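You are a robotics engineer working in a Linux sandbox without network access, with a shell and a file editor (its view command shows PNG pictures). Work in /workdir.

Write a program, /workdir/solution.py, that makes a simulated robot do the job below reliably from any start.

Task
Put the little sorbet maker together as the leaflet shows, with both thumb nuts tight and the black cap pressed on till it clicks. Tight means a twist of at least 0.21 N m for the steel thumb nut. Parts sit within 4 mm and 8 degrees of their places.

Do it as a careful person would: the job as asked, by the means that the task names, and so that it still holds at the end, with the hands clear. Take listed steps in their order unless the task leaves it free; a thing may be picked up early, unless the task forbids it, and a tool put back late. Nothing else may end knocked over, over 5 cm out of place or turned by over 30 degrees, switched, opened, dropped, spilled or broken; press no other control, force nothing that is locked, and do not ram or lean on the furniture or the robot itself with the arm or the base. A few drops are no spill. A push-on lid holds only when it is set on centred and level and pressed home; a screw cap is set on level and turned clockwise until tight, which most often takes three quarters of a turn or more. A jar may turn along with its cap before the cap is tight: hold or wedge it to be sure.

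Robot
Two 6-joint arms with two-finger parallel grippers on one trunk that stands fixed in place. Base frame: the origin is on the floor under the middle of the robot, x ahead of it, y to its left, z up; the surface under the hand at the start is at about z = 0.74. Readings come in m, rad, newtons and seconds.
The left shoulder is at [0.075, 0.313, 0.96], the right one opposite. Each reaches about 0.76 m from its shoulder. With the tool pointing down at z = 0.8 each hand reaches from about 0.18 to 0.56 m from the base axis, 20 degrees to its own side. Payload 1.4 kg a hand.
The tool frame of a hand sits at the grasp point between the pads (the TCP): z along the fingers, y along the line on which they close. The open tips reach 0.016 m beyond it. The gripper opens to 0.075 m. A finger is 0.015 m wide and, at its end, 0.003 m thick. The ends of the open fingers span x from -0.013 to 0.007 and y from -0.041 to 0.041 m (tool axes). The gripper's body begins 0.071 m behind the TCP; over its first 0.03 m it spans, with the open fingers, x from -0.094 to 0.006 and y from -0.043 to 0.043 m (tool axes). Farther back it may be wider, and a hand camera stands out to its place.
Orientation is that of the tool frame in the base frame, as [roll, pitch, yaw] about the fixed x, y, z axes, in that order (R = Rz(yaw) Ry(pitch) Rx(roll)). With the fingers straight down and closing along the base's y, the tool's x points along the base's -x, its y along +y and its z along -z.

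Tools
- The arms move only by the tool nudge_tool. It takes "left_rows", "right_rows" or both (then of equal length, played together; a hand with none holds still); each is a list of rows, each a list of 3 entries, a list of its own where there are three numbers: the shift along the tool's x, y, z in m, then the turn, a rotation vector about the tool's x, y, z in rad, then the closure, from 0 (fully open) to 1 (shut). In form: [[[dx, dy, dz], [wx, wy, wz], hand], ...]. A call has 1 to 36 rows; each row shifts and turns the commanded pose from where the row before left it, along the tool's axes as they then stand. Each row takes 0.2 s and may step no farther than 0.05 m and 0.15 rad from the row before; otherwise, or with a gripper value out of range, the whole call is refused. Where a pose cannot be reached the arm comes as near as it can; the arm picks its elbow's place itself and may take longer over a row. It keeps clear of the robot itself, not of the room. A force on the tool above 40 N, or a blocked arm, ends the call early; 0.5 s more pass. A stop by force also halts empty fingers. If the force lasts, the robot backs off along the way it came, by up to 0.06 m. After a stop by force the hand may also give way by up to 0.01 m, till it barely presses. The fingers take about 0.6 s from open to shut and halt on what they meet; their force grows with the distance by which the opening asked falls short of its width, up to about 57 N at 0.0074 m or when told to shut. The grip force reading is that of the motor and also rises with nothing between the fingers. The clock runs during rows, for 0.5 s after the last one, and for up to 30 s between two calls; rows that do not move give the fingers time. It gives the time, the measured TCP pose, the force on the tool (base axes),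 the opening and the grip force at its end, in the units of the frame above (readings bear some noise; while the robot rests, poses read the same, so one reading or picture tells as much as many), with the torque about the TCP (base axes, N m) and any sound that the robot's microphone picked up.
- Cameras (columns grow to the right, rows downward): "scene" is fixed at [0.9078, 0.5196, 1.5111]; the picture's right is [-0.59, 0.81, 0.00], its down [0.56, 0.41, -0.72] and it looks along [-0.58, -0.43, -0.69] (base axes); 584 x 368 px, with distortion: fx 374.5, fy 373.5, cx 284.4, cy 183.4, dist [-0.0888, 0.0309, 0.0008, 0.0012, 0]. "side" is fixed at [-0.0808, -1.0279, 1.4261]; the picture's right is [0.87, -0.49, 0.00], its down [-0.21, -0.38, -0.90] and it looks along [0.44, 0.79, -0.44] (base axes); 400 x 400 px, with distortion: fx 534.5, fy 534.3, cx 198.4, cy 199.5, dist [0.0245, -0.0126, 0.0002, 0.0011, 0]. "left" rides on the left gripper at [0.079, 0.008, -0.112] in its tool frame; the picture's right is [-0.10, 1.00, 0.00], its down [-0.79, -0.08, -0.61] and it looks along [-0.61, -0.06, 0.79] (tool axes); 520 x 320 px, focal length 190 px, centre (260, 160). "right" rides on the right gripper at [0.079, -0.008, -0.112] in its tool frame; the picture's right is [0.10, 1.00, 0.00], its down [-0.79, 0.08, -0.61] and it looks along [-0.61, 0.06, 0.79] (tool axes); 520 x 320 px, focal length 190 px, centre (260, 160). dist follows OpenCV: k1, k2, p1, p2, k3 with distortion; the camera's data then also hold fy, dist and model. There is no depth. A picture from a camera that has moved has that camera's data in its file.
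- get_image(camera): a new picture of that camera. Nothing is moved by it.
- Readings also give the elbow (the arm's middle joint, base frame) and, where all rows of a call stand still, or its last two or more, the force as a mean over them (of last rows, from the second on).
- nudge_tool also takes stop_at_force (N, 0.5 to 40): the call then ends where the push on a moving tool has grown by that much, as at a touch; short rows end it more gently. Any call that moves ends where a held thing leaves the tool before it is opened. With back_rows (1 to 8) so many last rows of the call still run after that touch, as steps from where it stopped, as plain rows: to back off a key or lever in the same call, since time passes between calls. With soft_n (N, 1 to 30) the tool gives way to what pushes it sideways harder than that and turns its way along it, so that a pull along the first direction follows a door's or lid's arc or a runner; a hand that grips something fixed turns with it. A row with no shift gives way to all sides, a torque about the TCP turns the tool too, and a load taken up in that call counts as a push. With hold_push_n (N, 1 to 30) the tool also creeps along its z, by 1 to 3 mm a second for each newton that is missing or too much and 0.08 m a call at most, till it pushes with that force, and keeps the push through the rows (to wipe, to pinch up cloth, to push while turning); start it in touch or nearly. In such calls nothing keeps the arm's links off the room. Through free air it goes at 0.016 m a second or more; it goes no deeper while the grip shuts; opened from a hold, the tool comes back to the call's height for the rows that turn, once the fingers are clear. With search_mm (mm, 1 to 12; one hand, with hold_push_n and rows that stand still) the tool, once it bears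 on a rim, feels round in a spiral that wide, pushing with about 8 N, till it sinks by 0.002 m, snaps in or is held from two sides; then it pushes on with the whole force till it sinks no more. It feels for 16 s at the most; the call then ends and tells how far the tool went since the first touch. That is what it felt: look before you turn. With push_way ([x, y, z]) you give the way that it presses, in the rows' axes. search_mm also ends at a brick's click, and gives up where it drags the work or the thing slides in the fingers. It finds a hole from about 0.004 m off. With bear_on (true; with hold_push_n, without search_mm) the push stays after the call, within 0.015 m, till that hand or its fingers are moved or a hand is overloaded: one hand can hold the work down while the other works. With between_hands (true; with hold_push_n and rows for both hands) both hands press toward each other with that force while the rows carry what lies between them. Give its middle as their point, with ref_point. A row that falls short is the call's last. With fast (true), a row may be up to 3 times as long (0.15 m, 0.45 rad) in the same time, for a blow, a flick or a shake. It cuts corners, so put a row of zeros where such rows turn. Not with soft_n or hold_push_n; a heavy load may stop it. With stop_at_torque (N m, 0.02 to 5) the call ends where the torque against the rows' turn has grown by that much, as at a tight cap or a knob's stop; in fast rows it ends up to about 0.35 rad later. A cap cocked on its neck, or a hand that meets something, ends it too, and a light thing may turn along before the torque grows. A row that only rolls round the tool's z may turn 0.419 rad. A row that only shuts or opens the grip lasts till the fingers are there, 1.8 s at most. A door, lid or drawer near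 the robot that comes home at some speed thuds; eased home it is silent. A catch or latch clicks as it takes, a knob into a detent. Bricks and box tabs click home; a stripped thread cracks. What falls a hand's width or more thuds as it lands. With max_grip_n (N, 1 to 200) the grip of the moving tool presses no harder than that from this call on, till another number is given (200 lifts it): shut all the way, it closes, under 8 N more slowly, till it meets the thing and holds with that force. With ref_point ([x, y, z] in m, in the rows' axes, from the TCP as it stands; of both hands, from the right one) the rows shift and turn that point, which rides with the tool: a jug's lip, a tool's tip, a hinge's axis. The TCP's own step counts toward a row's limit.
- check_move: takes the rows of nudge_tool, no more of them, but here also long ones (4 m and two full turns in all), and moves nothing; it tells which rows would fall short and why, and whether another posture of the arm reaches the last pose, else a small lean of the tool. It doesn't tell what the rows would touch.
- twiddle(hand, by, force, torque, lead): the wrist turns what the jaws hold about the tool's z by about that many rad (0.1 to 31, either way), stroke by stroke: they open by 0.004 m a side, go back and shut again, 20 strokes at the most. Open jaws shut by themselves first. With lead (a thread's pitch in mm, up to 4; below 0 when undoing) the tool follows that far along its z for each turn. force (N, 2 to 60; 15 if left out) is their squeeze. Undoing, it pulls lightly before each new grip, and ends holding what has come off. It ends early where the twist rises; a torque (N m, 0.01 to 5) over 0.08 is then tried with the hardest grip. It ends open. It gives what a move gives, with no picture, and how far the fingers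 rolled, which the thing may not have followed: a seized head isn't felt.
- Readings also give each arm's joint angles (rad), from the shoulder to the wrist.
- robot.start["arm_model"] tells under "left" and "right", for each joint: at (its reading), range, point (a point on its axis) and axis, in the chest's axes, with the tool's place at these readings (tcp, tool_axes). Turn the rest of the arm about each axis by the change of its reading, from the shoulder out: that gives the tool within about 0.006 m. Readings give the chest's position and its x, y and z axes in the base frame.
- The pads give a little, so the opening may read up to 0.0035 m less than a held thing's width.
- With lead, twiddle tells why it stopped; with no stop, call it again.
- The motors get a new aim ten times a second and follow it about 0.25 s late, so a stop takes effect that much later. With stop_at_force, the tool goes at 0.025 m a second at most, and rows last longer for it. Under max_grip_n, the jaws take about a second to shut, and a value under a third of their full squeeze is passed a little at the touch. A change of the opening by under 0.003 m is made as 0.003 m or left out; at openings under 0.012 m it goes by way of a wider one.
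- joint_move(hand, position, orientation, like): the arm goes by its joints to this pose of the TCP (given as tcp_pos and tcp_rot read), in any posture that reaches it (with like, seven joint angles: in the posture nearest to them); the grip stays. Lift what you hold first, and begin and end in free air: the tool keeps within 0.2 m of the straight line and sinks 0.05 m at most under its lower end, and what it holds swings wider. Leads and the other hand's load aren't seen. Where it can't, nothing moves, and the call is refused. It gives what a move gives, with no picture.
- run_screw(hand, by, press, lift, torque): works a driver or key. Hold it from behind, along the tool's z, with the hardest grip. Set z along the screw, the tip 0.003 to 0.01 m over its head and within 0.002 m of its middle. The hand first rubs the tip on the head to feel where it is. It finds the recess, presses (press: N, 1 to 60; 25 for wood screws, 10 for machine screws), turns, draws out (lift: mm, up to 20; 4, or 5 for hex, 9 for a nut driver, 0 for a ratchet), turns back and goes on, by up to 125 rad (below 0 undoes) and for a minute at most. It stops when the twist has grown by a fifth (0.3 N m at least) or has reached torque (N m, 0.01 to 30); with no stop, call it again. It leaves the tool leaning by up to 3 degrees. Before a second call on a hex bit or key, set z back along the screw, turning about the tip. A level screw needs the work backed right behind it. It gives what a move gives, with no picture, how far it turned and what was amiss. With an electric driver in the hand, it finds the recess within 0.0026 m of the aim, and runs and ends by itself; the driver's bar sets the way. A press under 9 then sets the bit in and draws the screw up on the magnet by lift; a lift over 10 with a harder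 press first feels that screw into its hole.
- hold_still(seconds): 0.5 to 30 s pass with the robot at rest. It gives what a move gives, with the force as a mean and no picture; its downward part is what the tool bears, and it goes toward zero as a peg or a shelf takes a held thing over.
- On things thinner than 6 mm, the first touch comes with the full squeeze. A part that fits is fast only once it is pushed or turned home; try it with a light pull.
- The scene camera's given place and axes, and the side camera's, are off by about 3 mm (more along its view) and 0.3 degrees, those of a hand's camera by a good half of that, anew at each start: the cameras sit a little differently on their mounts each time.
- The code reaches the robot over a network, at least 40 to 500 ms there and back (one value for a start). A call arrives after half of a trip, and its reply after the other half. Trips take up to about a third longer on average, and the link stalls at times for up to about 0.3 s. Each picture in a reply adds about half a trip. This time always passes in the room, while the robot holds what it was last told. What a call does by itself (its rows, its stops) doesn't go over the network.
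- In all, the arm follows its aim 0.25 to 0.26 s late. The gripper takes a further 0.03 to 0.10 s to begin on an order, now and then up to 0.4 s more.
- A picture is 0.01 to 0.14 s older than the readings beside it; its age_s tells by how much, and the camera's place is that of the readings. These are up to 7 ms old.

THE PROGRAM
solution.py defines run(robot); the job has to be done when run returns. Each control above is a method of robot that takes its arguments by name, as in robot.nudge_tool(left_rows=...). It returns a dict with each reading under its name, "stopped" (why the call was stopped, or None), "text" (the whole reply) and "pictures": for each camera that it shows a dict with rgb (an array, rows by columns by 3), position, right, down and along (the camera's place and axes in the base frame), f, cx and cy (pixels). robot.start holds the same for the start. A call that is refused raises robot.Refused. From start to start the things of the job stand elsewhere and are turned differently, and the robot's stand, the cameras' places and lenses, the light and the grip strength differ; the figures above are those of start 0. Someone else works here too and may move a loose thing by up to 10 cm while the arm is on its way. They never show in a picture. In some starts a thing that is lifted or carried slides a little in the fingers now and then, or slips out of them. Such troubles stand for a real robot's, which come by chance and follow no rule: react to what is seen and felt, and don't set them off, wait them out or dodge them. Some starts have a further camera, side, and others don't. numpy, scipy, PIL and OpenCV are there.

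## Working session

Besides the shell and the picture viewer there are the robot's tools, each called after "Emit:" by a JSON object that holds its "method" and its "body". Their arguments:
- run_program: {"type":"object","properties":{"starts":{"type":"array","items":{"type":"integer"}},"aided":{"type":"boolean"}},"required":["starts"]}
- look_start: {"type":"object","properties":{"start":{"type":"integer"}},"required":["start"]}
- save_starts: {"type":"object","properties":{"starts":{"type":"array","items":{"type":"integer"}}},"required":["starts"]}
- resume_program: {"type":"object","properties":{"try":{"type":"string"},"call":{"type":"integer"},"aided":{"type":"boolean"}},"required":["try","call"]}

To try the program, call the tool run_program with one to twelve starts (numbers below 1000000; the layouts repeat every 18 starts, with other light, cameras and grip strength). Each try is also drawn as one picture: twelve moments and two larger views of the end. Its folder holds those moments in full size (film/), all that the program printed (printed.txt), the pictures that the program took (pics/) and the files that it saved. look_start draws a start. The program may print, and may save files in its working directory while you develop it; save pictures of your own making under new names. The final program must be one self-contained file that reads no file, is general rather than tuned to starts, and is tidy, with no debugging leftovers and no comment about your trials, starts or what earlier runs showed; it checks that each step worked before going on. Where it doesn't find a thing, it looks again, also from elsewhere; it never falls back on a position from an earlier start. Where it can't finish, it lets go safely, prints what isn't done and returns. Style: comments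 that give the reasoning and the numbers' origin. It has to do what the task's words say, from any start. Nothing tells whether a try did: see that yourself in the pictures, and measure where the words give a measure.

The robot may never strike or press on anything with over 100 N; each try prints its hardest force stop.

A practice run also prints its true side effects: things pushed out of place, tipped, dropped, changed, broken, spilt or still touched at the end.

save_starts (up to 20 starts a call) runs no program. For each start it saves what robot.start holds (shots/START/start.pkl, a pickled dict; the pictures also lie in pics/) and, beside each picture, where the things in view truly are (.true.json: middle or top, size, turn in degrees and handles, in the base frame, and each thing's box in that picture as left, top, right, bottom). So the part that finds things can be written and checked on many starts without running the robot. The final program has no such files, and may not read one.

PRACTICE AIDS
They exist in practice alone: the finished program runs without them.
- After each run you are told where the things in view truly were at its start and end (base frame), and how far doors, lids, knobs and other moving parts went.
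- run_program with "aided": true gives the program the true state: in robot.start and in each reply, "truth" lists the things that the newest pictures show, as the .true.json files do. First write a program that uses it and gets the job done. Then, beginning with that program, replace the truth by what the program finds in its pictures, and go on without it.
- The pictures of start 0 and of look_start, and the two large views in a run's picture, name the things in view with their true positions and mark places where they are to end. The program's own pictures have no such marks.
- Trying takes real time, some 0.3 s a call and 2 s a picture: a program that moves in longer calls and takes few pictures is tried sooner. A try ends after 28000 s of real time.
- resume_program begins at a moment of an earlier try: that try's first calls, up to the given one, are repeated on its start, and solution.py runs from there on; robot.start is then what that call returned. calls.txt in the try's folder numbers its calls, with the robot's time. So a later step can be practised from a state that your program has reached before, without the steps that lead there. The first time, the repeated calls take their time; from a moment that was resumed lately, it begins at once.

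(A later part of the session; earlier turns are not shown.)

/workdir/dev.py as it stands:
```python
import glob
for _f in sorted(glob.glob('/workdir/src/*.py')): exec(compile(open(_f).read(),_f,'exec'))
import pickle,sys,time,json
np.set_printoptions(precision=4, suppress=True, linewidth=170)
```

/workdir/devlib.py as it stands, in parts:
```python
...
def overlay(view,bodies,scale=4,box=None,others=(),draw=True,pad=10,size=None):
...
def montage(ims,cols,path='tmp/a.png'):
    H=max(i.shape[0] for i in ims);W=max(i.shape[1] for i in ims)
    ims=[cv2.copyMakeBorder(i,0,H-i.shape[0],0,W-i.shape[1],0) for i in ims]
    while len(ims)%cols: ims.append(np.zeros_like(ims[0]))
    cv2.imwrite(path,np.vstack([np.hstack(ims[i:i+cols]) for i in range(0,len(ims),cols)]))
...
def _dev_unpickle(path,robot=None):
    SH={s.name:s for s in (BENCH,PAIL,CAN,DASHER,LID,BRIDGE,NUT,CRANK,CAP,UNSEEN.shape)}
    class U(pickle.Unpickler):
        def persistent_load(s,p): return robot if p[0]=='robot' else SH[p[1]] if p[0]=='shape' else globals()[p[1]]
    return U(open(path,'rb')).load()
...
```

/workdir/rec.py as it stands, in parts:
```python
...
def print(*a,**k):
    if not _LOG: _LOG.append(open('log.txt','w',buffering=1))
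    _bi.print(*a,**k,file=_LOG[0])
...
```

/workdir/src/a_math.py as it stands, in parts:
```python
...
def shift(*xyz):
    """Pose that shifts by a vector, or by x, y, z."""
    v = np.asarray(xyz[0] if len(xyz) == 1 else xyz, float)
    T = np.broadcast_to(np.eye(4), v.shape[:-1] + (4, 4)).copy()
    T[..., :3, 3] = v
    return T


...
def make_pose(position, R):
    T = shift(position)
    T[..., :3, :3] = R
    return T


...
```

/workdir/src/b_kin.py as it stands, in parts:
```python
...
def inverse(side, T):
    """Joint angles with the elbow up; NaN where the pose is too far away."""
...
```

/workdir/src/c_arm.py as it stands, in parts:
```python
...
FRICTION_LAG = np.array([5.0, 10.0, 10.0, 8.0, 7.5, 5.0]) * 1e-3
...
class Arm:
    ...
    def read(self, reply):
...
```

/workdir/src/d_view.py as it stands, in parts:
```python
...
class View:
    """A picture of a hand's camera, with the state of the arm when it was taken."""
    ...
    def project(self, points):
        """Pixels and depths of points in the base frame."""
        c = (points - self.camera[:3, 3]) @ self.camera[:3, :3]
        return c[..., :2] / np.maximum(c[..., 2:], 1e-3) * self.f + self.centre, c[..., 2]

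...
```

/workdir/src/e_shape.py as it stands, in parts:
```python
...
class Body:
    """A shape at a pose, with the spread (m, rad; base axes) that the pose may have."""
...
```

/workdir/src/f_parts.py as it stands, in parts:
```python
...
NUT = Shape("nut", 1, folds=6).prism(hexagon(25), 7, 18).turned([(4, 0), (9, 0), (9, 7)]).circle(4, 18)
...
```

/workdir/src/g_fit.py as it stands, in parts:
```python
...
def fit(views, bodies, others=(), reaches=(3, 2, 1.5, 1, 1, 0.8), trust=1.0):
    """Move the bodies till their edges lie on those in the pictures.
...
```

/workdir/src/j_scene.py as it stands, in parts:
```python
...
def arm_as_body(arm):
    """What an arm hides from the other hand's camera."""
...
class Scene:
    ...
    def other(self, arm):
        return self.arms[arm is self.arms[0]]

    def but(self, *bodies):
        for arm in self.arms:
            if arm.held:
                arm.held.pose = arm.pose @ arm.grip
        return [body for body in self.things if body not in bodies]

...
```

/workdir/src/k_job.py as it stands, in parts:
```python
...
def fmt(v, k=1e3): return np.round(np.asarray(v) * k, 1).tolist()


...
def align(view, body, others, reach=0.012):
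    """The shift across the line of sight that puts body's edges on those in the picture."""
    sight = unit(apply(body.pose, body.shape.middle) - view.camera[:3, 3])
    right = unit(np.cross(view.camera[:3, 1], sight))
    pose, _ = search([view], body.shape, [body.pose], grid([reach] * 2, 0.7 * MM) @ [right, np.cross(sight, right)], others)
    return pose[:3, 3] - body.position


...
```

View /workdir/tmp/a.png

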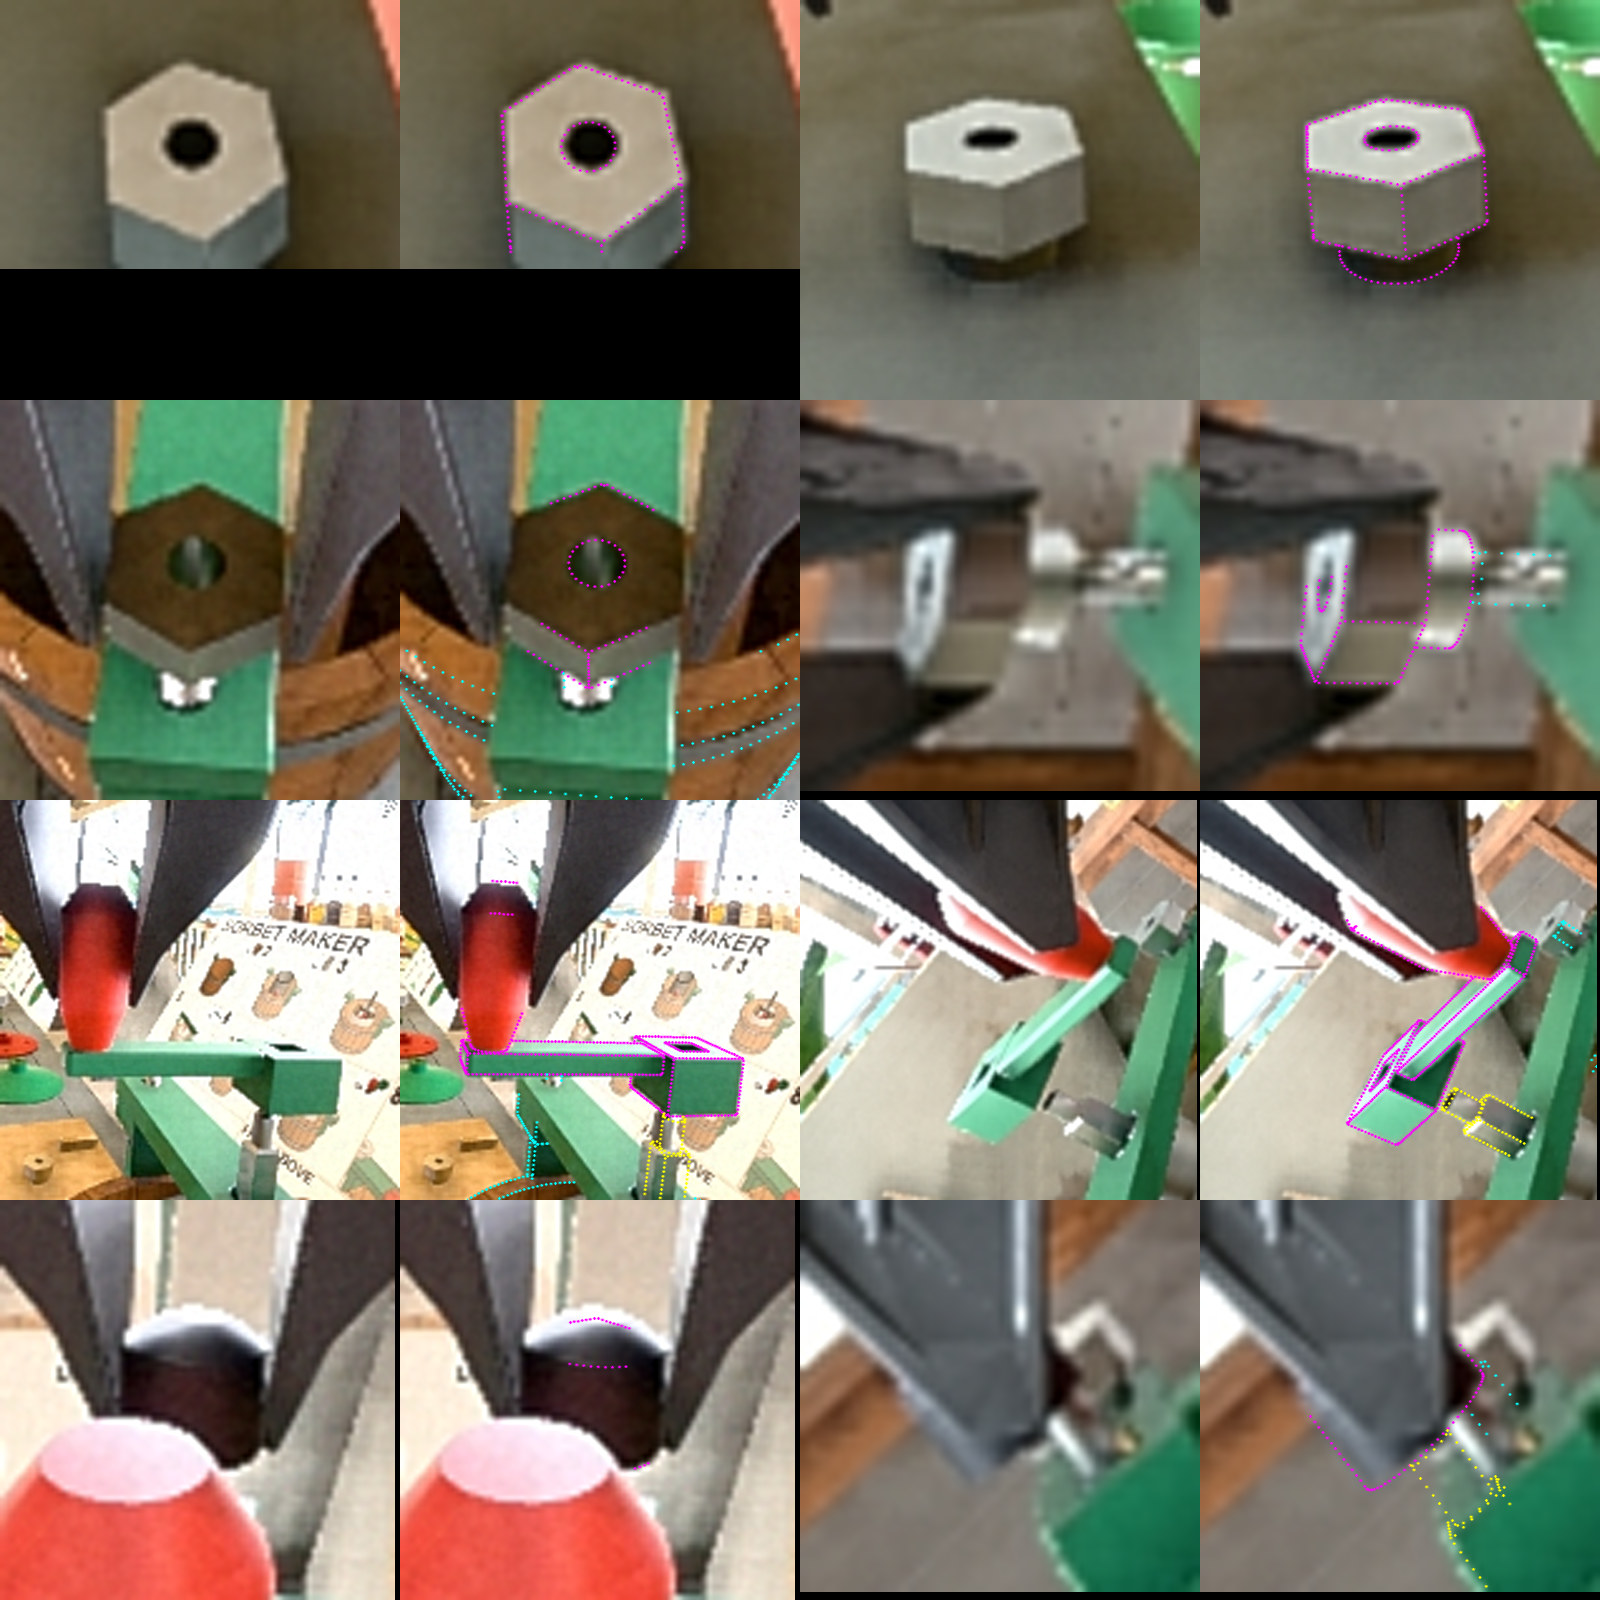

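```bash
cd /workdir; sed -n '/^cap right 2.7/,$p' runs/018_start10/log.txt | grep -v -e 'change' -e '    trim' -e 'observer' -e '^left' -e arrive -e 'measured pail' | cut -c1-170 | head -n 60; cat tmp/g1.py
```

```text
cap right 2.7 t 1802.3
  sighted cap [0.3, 0.0, -0.1, 0.0, 0.0, -0.0] 0.73 16
  sighted cap [0.0, 0.6, -0.8, 0.0, -0.0, 0.0] 0.78 40
  at pick [-0.5, -0.9, 0.4, -6.3, 1.3, -1.4]
  closed [1.0, 2.0, -0.3, 3.1, -8.4, 0.9] 0.0208 27.2
  lifted [-1.5, -3.8, -2.2, -14.9, 0.0, -1.1] 0.0208 [0.3, 0.3, -3.6]
      T 802 cap [0.31, -0.076, 0.783] -93.0 1 [0.773, 0.794]
  grip [0.8, 1.9, -0.5, 0.5, 2.7, -0.1] 0.69 8
      T 806 cap [0.404, -0.14, 0.983] 67.0 1 [0.973, 0.994]
  grip [-0.1, 0.4, -0.4, 0.9, 0.1, -0.0] 0.7 9
  measured cap [-0.1, -0.1, 0.4, -0.8, 1.5, 0.0] 0.75 31 [3.8, 4.2, 237.8, 14.0, 4.8, -776.7]
  measured dasher [0.5, -0.0, 0.3, 0.0, 2.2, 0.0] 0.39 25 [-0.7, -8.7, 18.5, -5.6, -1.9, -28.8]
      T 809 cap [0.415, -0.144, 0.971] 67.0 1 [0.96, 0.981]
  grip [0.0, 0.1, -0.4, -1.0, 0.3, 0.0] 0.7 9
  measured cap [-0.0, -0.0, 0.4, -0.8, 1.9, 0.0] 0.75 31 [1.9, -7.6, 230.3, -5.2, -7.5, -785.1]
  measured dasher [0.5, 0.6, -0.1, -1.8, 1.0, -0.5] 0.2 36 [0.8, -8.5, 21.2, -5.5, 0.8, -31.0]
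  peck dasher 196.0 [0.0, 0.0, 0.0] [[0.7, 1.3, -2.4]] [-3.9, -0.2, 1.0] None
  peck dasher 196.0 [-0.3, 0.3, 0.0] [[-1.3, 1.1, -2.6]] [-3.4, -0.4, 1.0] None
  press 3 9.4 [5.3, 2.4, 9.3, 24.2, -27.1, -10.8] [4.3, 0.1, 4.3]
  press 6 8.4 [4.4, 2.4, 8.3, 22.2, -28.7, -10.0] [0.0, -0.5, 6.5]
  press 9 7.6 [5.1, 2.1, 7.5, 20.3, -31.0, -10.9] [2.1, 0.2, 10.3]
  press 12 6.7 [5.5, 0.9, 6.6, 19.5, -30.9, -10.7] [0.4, 0.4, 13.4]
  press 15 6.0 [5.7, 0.2, 5.9, 16.4, -31.2, -13.7] [-1.2, 0.9, 13.8]
  press 18 5.2 [5.1, 0.9, 5.1, 14.2, -29.1, -12.7] [-1.2, -0.1, 15.0]
  press 21 4.4 [5.8, -0.0, 4.3, 12.3, -29.1, -13.6] [0.9, 0.1, 19.3]
  press 24 3.5 [5.2, 0.0, 3.4, 8.2, -26.3, -13.0] [0.2, -0.3, 23.5]
  press 27 2.1 [4.9, -0.3, 2.0, 5.0, -21.2, -13.5] [-1.8, 0.0, 24.8]
  press 30 -0.1 [4.7, -1.7, -0.2, -0.2, -16.1, -15.9] [2.7, 0.6, 28.9]
  press 33 -4.0 [4.5, -1.7, -4.0, -6.4, -8.6, -14.4] [1.2, 1.2, 28.4]
  seat [4.2, 2.5, 8.7, 27.9, -20.4, -10.8] [-2.4, 0.0, 1.2]
      T 843 dasher [0.407, -0.143, 0.856] 84.0 0 [0.758, 0.954]
      T 843 crank [0.373, -0.139, 0.954] 174.0 4 [0.918, 0.991]
      T 843 cap [0.431, -0.151, 0.903] 61.0 179 [0.893, 0.913]
  measured cap [0.3, -0.2, 0.4, 0.4, 1.4, 0.0] 0.26 59 [-0.7, -2.5, 232.5, -0.6, -30.6, -799.7]
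  measured dasher [-0.4, 0.7, -0.5, -0.4, -1.2, -0.7] 0.12 72 [2.5, -7.8, 21.1, -3.1, 4.2, -35.5]
Trouble: the pail is not where it was t 1906.0
  locate pail 0.12 [-2.1, -3.2, 7.6, -0.2, -4.6, -1.9] 0.613153129858011
cap right 5.9 t 1945.2
  sighted cap [-1.9, -7.5, -0.1, 8.4, -1.4, 0.2] 0.4 15
Trouble: the cap is not where it was t 1950.5
  locate cap 0.12 [28.4, 59.5, -200.5, -461.7, 1826.6, 1744.5] 0.27524646631114974
  locate cap 0.16 [64.4, 57.9, -192.0, 1726.6, 1394.3, -2180.8] 0.29950537511119796
TRAVEL None [ 0.00039181 -0.03390572  0.06572296 -0.04227564  0.00894287  0.00484491] t: 2081.0

  locate cap 1.0 [51.3, 70.2, -193.3, 1390.0, 1300.3, -2368.6] 0.27434093904933565
  locate cap 1.0 [-76.8, -19.2, -201.2, -592.8, 1199.3, -308.3] 0.35023420635984687
FAILED the cap is nowhere to be seen
import os; os.environ['OMP_NUM_THREADS']=os.environ['OPENBLAS_NUM_THREADS']='1'
import sys; sys.path.insert(0,'/workdir')
from devlib import *
def desc(T): return 'p%d' % (np.arccos(-T[2,2])/DEG*np.sign(-T[2,0]))
def one(s):
    S,V,tr=survey_of(RUNS[s],'lev'); B={}
    for b in S.things: B.setdefault(b.shape,[]).append(b)
    P=B[PAIL][0].pose; o=[]; t0=time.time()
    for step in STEPS:
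        b=B[step.shape].pop(0); goals=P@step.seats
        pl=lambda b: plan_move(S.arms,S.room,b,goals,step.rise,step.shape is NUT)
        m=pl(b); pre=''
        if not m.arm:
            for i,g in enumerate(itertools.islice(free_spots(b.shape,S.things[0],S.but(b)),8)):
                m1=plan_move(S.arms,S.room,b,g,0.03)
                if m1.arm:
                    old=b.pose; b.pose=m1.goal; m=pl(b)
                    if m.arm: pre='[%d %s %.1f %s/%s %s] '%(i,m1.arm.side[0],m1.cost,desc(old@m1.hand),desc(m1.goal@m1.hand),m1.goal[:2,3].round(2)); break
                    b.pose=old
        if m.arm: o.append('%s %s%s w%d+%d %.1f %s/%s%s'%(b.shape.name[:2],pre,m.arm.side[0],m.width*1e3,round((m.opening-m.width)*1e3),m.cost,desc(b.pose@m.hand),desc(m.goal@m.hand),' s%d'%round(m.stroke/DEG) if m.stroke else '')); b.pose=m.goal
        else: o.append('%s -----------'%b.shape.name[:2]); b.pose=goals[0]
    return '%2d '%s+' | '.join(o)+' %.0fs'%(time.time()-t0)
print('\n'.join(pmap(one,[int(x) for x in sys.argv[1:]] or RUNS)))
```

```bash
cd /workdir; cat > tmp/d2.py <<'E'
import sys; sys.path.insert(0,'/workdir')
from devlib import *
np.set_printoptions(suppress=True,linewidth=200)
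for run in sys.argv[1:]:
  st,log=pickle.load(open(f'runs/{run}/log.pkl','rb'))
  for side in ('left','right'):
    def tcp(r): return make_pose(r[side+'_tcp_pos'],Rotation.from_euler('xyz',r[side+'_tcp_rot']).as_matrix())
    aim=tcp(st); R=[]; way=np.zeros(6); qc=inverse(side,aim)
    for i,(n,k,r) in enumerate(log):
        if n=='joint_move' and k['hand']==side: break
        if n!='nudge_tool' or side+'_rows' not in k: continue
        if r['stopped']: break
        for s,w,c in k[side+'_rows']:
            aim=aim@make_pose(np.round(s,4),Rotation.from_rotvec(np.round(w,4)).as_matrix())
            q=inverse(side,aim); way=np.clip(way+(q-qc)/(2*FRICTION_LAG)*2,-1,1); qc=q
        if r[side+'_grasp_force']<2: R.append(np.r_[i,(inverse(side,tcp(r))-qc+FRICTION_LAG*way)*1e3,way])
    R=np.array(R); print(run,side,len(R),R[-1,0])
    for part in np.array_split(R,max(1,len(R)//25)): print('  ',int(part[0,0]),np.median(part[:,1:7],0).round(1),(1.48*np.median(np.abs(part[:,1:7]-np.median(part[:,1:7],0)),0)).round(1))
E
python3 tmp/d2.py 018_start10 018_start7 018_start12 018_start16
```

```text
018_start10 left 95 922.0
   0 [-1.1 -1.1  4.8 -1.1 -0.1 -0.6] [3.4 5.2 4.3 4.4 4.3 4.1]
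   190 [-0.1 -2.9  5.  -4.9  0.8  1.7] [3.7 5.4 5.6 6.3 3.  3.6]
   343 [  4.  -11.9  10.6  -2.1  -5.4  -4.1] [ 8.8  7.6  8.9  7.4 10.8 14.9]
018_start10 right 69 258.0
   1 [ 0.1 -0.6  3.   0.3 -0.8  1.6] [3.3 6.2 7.  4.1 2.9 4.3]
   128 [-1.2  0.6  1.2 -1.7 -1.7  2.5] [ 4.2  8.8 13.8  8.9  4.3  4. ]
018_start7 left 26 132.0
   0 [ 0.6 -0.6  3.  -1.7 -1.1 -0.2] [2.4 3.9 8.4 5.8 3.7 3.7]
018_start7 right 51 143.0
   1 [-1.8 -0.4 -0.1  0.7  1.  -2.5] [1.9 3.4 3.5 3.7 5.5 4.9]
   96 [ 1.3 -1.9  0.6 -1.2 -1.4  0.3] [3.2 5.  3.9 2.4 4.5 4.7]
018_start12 left 22 133.0
   0 [ 1.   0.6 -0.8  1.7  1.4  0.5] [2.2 4.4 2.9 2.9 6.  2.9]
018_start12 right 55 143.0
   1 [-0.3  0.1  1.5  0.5  1.1 -0.7] [2.  5.2 2.9 3.5 4.5 2. ]
   96 [-0.5  3.7  0.2  0.2  3.  -3.6] [2.3 6.3 8.9 6.4 3.7 4.1]
018_start16 left 22 129.0
   0 [-0.3 -2.2  5.2 -3.4  0.5  0.1] [3.6 4.4 4.9 5.  2.  3.2]
018_start16 right 52 140.0
   1 [-1.5  1.7 -2.6  3.6  2.6  0.4] [4.  4.6 8.1 5.8 2.6 4. ]
   94 [-1.9 -0.3  2.8 -0.2  2.9 -3.7] [2.5 4.7 5.  4.8 4.2 2.4]
```

```bash
cd /workdir; cat > tmp/d3.py <<'E'
import sys; sys.path.insert(0,'/workdir')
from devlib import *
np.set_printoptions(suppress=True,linewidth=200)
st,log=pickle.load(open(f'runs/018_start10/log.pkl','rb'))
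for i,(n,k,r) in enumerate(log):
    if n=='joint_move':
        s=k['hand']; p=[x for x in log[:i] if x[0]=='nudge_tool'][-1][2]
        print(i,k,p['t'],p[s+'_tcp_pos'],p[s+'_joint angles'],'->',r['t'],r[s+'_tcp_pos'],r[s+'_joint angles'],r['stopped'],r['text'][:100])
print(log[548][2]['text'][:400])
import collections
T=collections.Counter();S=collections.Counter();N=collections.Counter()
for i,(n,k,r) in enumerate(log):
    if i>300: T[n]+=r['real'][1]-r['real'][0]; N[n]+=1; S['cpu']+=r['real'][0]-log[i-1][2]['real'][1]; S['rows']+=len(k.get('left_rows',k.get('right_rows',[])))
print(T,N,S)
A=np.array([[1,len(k.get('left_rows',k.get('right_rows',[]))),r['real'][1]-r['real'][0]] for n,k,r in log[300:] if n=='nudge_tool']); print(np.linalg.lstsq(A[:,:2],A[:,2],rcond=None)[0])
E
python3 tmp/d3.py; ls runs/018_start10/pics | tail -5
```

```text
259 {'hand': 'right', 'position': [0.3137, 0.2496999999999999, 0.9189], 'orientation': [-2.668, 0.28100000000000014, -0.8779999999999999]} 664.9 [0.3137, 0.2497, 0.9189] [1.201, 1.091, 0.0, 0.503, 1.005, 1.576, -0.997] -> 665.8 [0.3146, 0.2494, 0.919] [1.199, 1.091, 0.0, 0.503, 1.004, 1.576, -0.997] None t: 665.8
left_tcp_pos: [0.2234, 0.5281, 1.0569]
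left_tcp_rot: [3.141, 0.426, -2.191]
left_ft_force: 
557 {'hand': 'right', 'position': [0.4147804696321785, -0.2340620762795374, 0.9873623211154563], 'orientation': [3.1096581164242934, 0.006798068798208545, -3.0987805136186943]} 1350.8 [0.412, -0.2332, 0.9884] [0.154, 0.515, 0.0, 1.14, 1.477, 1.525, 0.113] -> 1351.8 [0.4135, -0.2338, 0.989] [0.154, 0.52, 0.0, 1.129, 1.48, 1.534, 0.113] None t: 1351.8
left_tcp_pos: [0.216, 0.5272, 1.0566]
left_tcp_rot: [-3.119, 0.415, -2.173]
left_ft_force:
898 {'hand': 'right', 'position': [0.40729999999999994, 0.08010000000000002, 0.9465000000000001], 'orientation': [2.5389999999999997, 0.27900000000000036, -2.527]} 2081.0 [0.4073, 0.0801, 0.9465] [0.646, 0.981, 0.0, 0.614, 1.246, 0.977, 0.038] -> 2081.9 [0.4071, 0.0805, 0.9471] [0.648, 0.983, 0.0, 0.607, 1.25, 0.977, 0.037] None t: 2081.9
left_tcp_pos: [0.2163, 0.5318, 1.053]
left_tcp_rot: [-3.142, 0.403, -2.183]
left_ft_force:
t: 1337.2
left_tcp_pos: [0.3426, -0.0632, 0.9258]
left_tcp_rot: [2.271, -0.239, 0.651]
left_ft_force: [1.2, -0.3, 0.1]
left_ft_torque: [-0.01, 0.01, -0.01]
left_opening: 0.0441
left_grasp_force: 0.1
left_joint angles: [1.107, 0.227, 0.0, 2.217, -0.161, 1.866, -1.632]
left_elbow: [0.0959, 0.2288, 1.2169]
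right_tcp_pos: [0.4151, -0.2406, 0.9521]
right_tcp_rot: [3.109, 0.007, -3.103]
right_ft_force: 
Counter({'nudge_tool': 2345.7637510299683, 'get_image': 152.36347198486328, 'joint_move': 2.797905921936035}) Counter({'nudge_tool': 507, 'get_image': 127, 'joint_move': 2}) Counter({'rows': 4420, 'cpu': 80.58191108703613})
[2.9648 0.1901]
995_right.png
997_right.json
997_right.png
999_right.json
999_right.png
```

View /workdir/runs/018_start10/film.png

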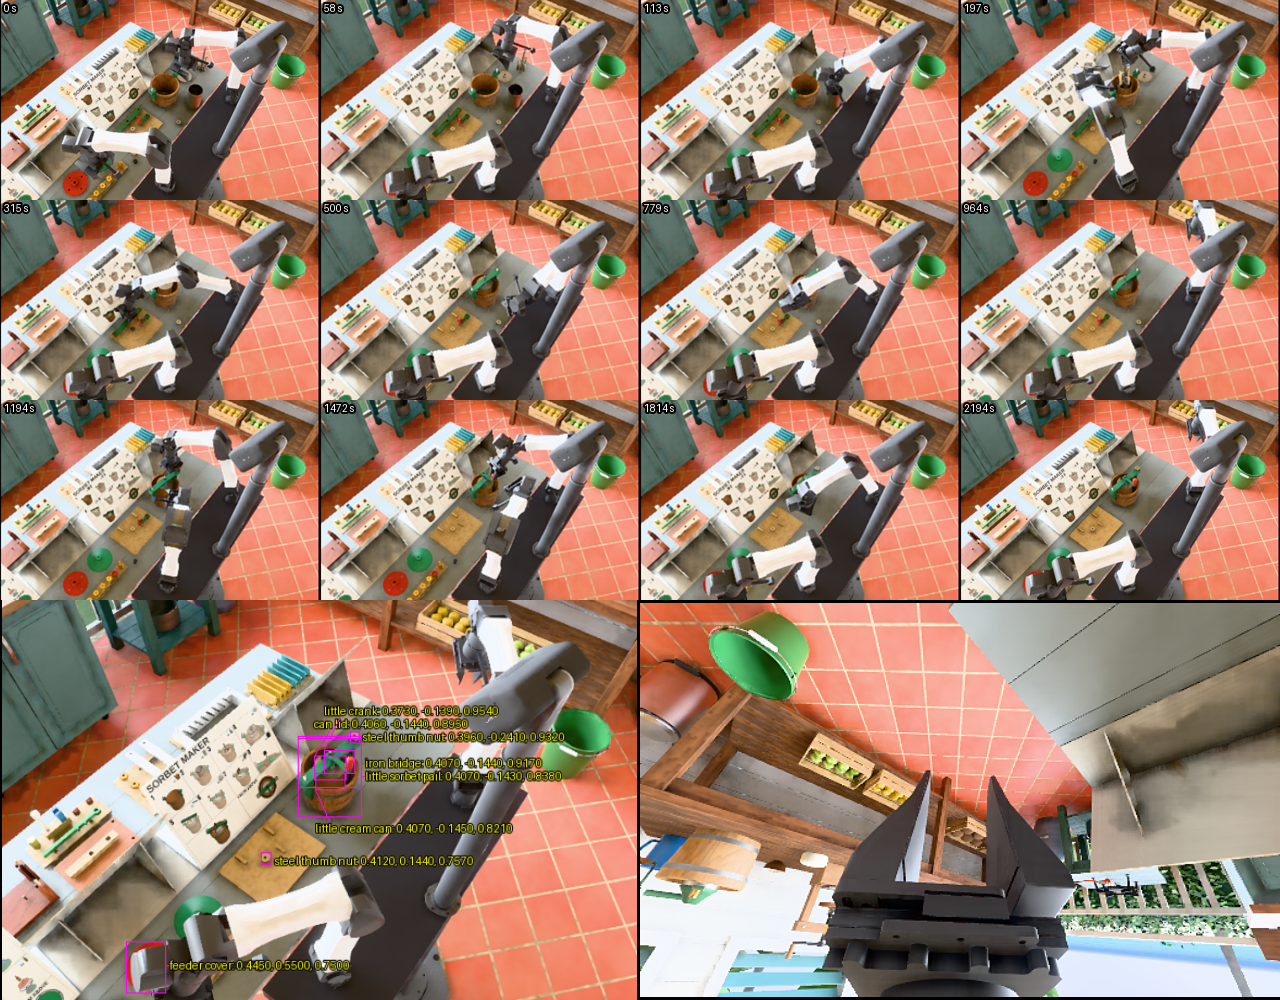

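```bash
cd /workdir; cat >> devlib.py <<'E'
def state_of(run,tag,st=None):
    return _dev_unpickle(f'/workdir/runs/{run}/state_{tag}.pkl')
def views_of(J,log,lo,hi):
    """rebuild the Views of calls lo..hi (1-based) with the calibration of the checkpoint J"""
    A={a.side:a for a in J.arms}; V=[]; before=None
    for i,(n,k,r) in enumerate(log[:hi],1):
        if n!='get_image': before=r if isinstance(r,dict) else before
        elif i>=lo and k['camera'] in A:
            for a in A.values(): a.read({**before,'text':'','stopped':None})
            a=A[k['camera']]; a.play=np.zeros(6); v=View(a,r['pictures'][a.side]); v.blockers=[arm_as_body(J.other(a))]; v.call=i; v.truth=r.get('truth'); V.append(v)
    return V
E
cat > tmp/l1.py <<'E'
import sys; sys.path.insert(0,'/workdir')
from devlib import *
run='018_start10'; st,log=pickle.load(open(f'runs/{run}/log.pkl','rb')); J=state_of(run,'3bridge')
for a in J.arms: a.robot=types.SimpleNamespace(start=None)
V=views_of(J,log,203,250); b=J.part(NUT,0); ims=[]
for v in V[:12]:
    n=Body(NUT,b.pose,[.004]*3+[.01]*3); n.pose=shift(align(v,n,J.but(b),.008))@n.pose; fit([v],[n],J.but(b))
    print(v.call,v.arm.side,fmt(v.camera[:3,3]-b.position),fmt(n.position-b.position),round(n.score,2),round(n.seen))
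    u,d=v.project(b.position+[0,0,.01]); r=.04/d*v.f; lo=np.clip(u-r,0,[500,300]).astype(int); hi=np.clip(u+r,20,[520,320]).astype(int)
    ims.append(overlay(v,[b],box=[*lo,*hi],others=J.but(b),size=300))
montage(ims,4)
E
python3 tmp/l1.py
```

```text
204 left [-335.0, -121.3, 148.6] [2.8, -3.2, 6.5] 0.35 42
206 left [-142.9, -73.4, 234.0] [-0.8, -10.2, -3.8] 0.0 0
210 right [-203.4, -259.4, 293.1] [-0.8, 4.4, 1.6] 0.68 44
214 left [-60.2, -18.2, 234.3] [4.2, 9.9, 1.9] 0.0 0
217 right [-218.1, -225.0, 247.7] [-0.6, -1.3, -1.8] 0.54 7
219 right [-280.7, -348.2, 147.8] [2.5, -0.9, 1.1] 0.65 32
221 right [-279.2, -141.7, 169.3] [-0.7, 1.8, 0.5] 0.77 42
224 left [-31.1, -82.9, 117.4] [0.7, -2.7, 0.5] 0.81 56
226 left [-28.0, -88.2, 249.9] [-0.7, -1.4, -0.2] 0.6 24
228 left [-67.4, 15.0, 260.5] [0.4, 1.1, 2.6] 0.73 52
230 left [-213.9, 199.2, 183.9] [-8.5, -4.6, -5.1] 0.0 0
232 left [38.4, 76.2, 121.1] [-4.4, 8.9, -4.5] 0.0 0
```

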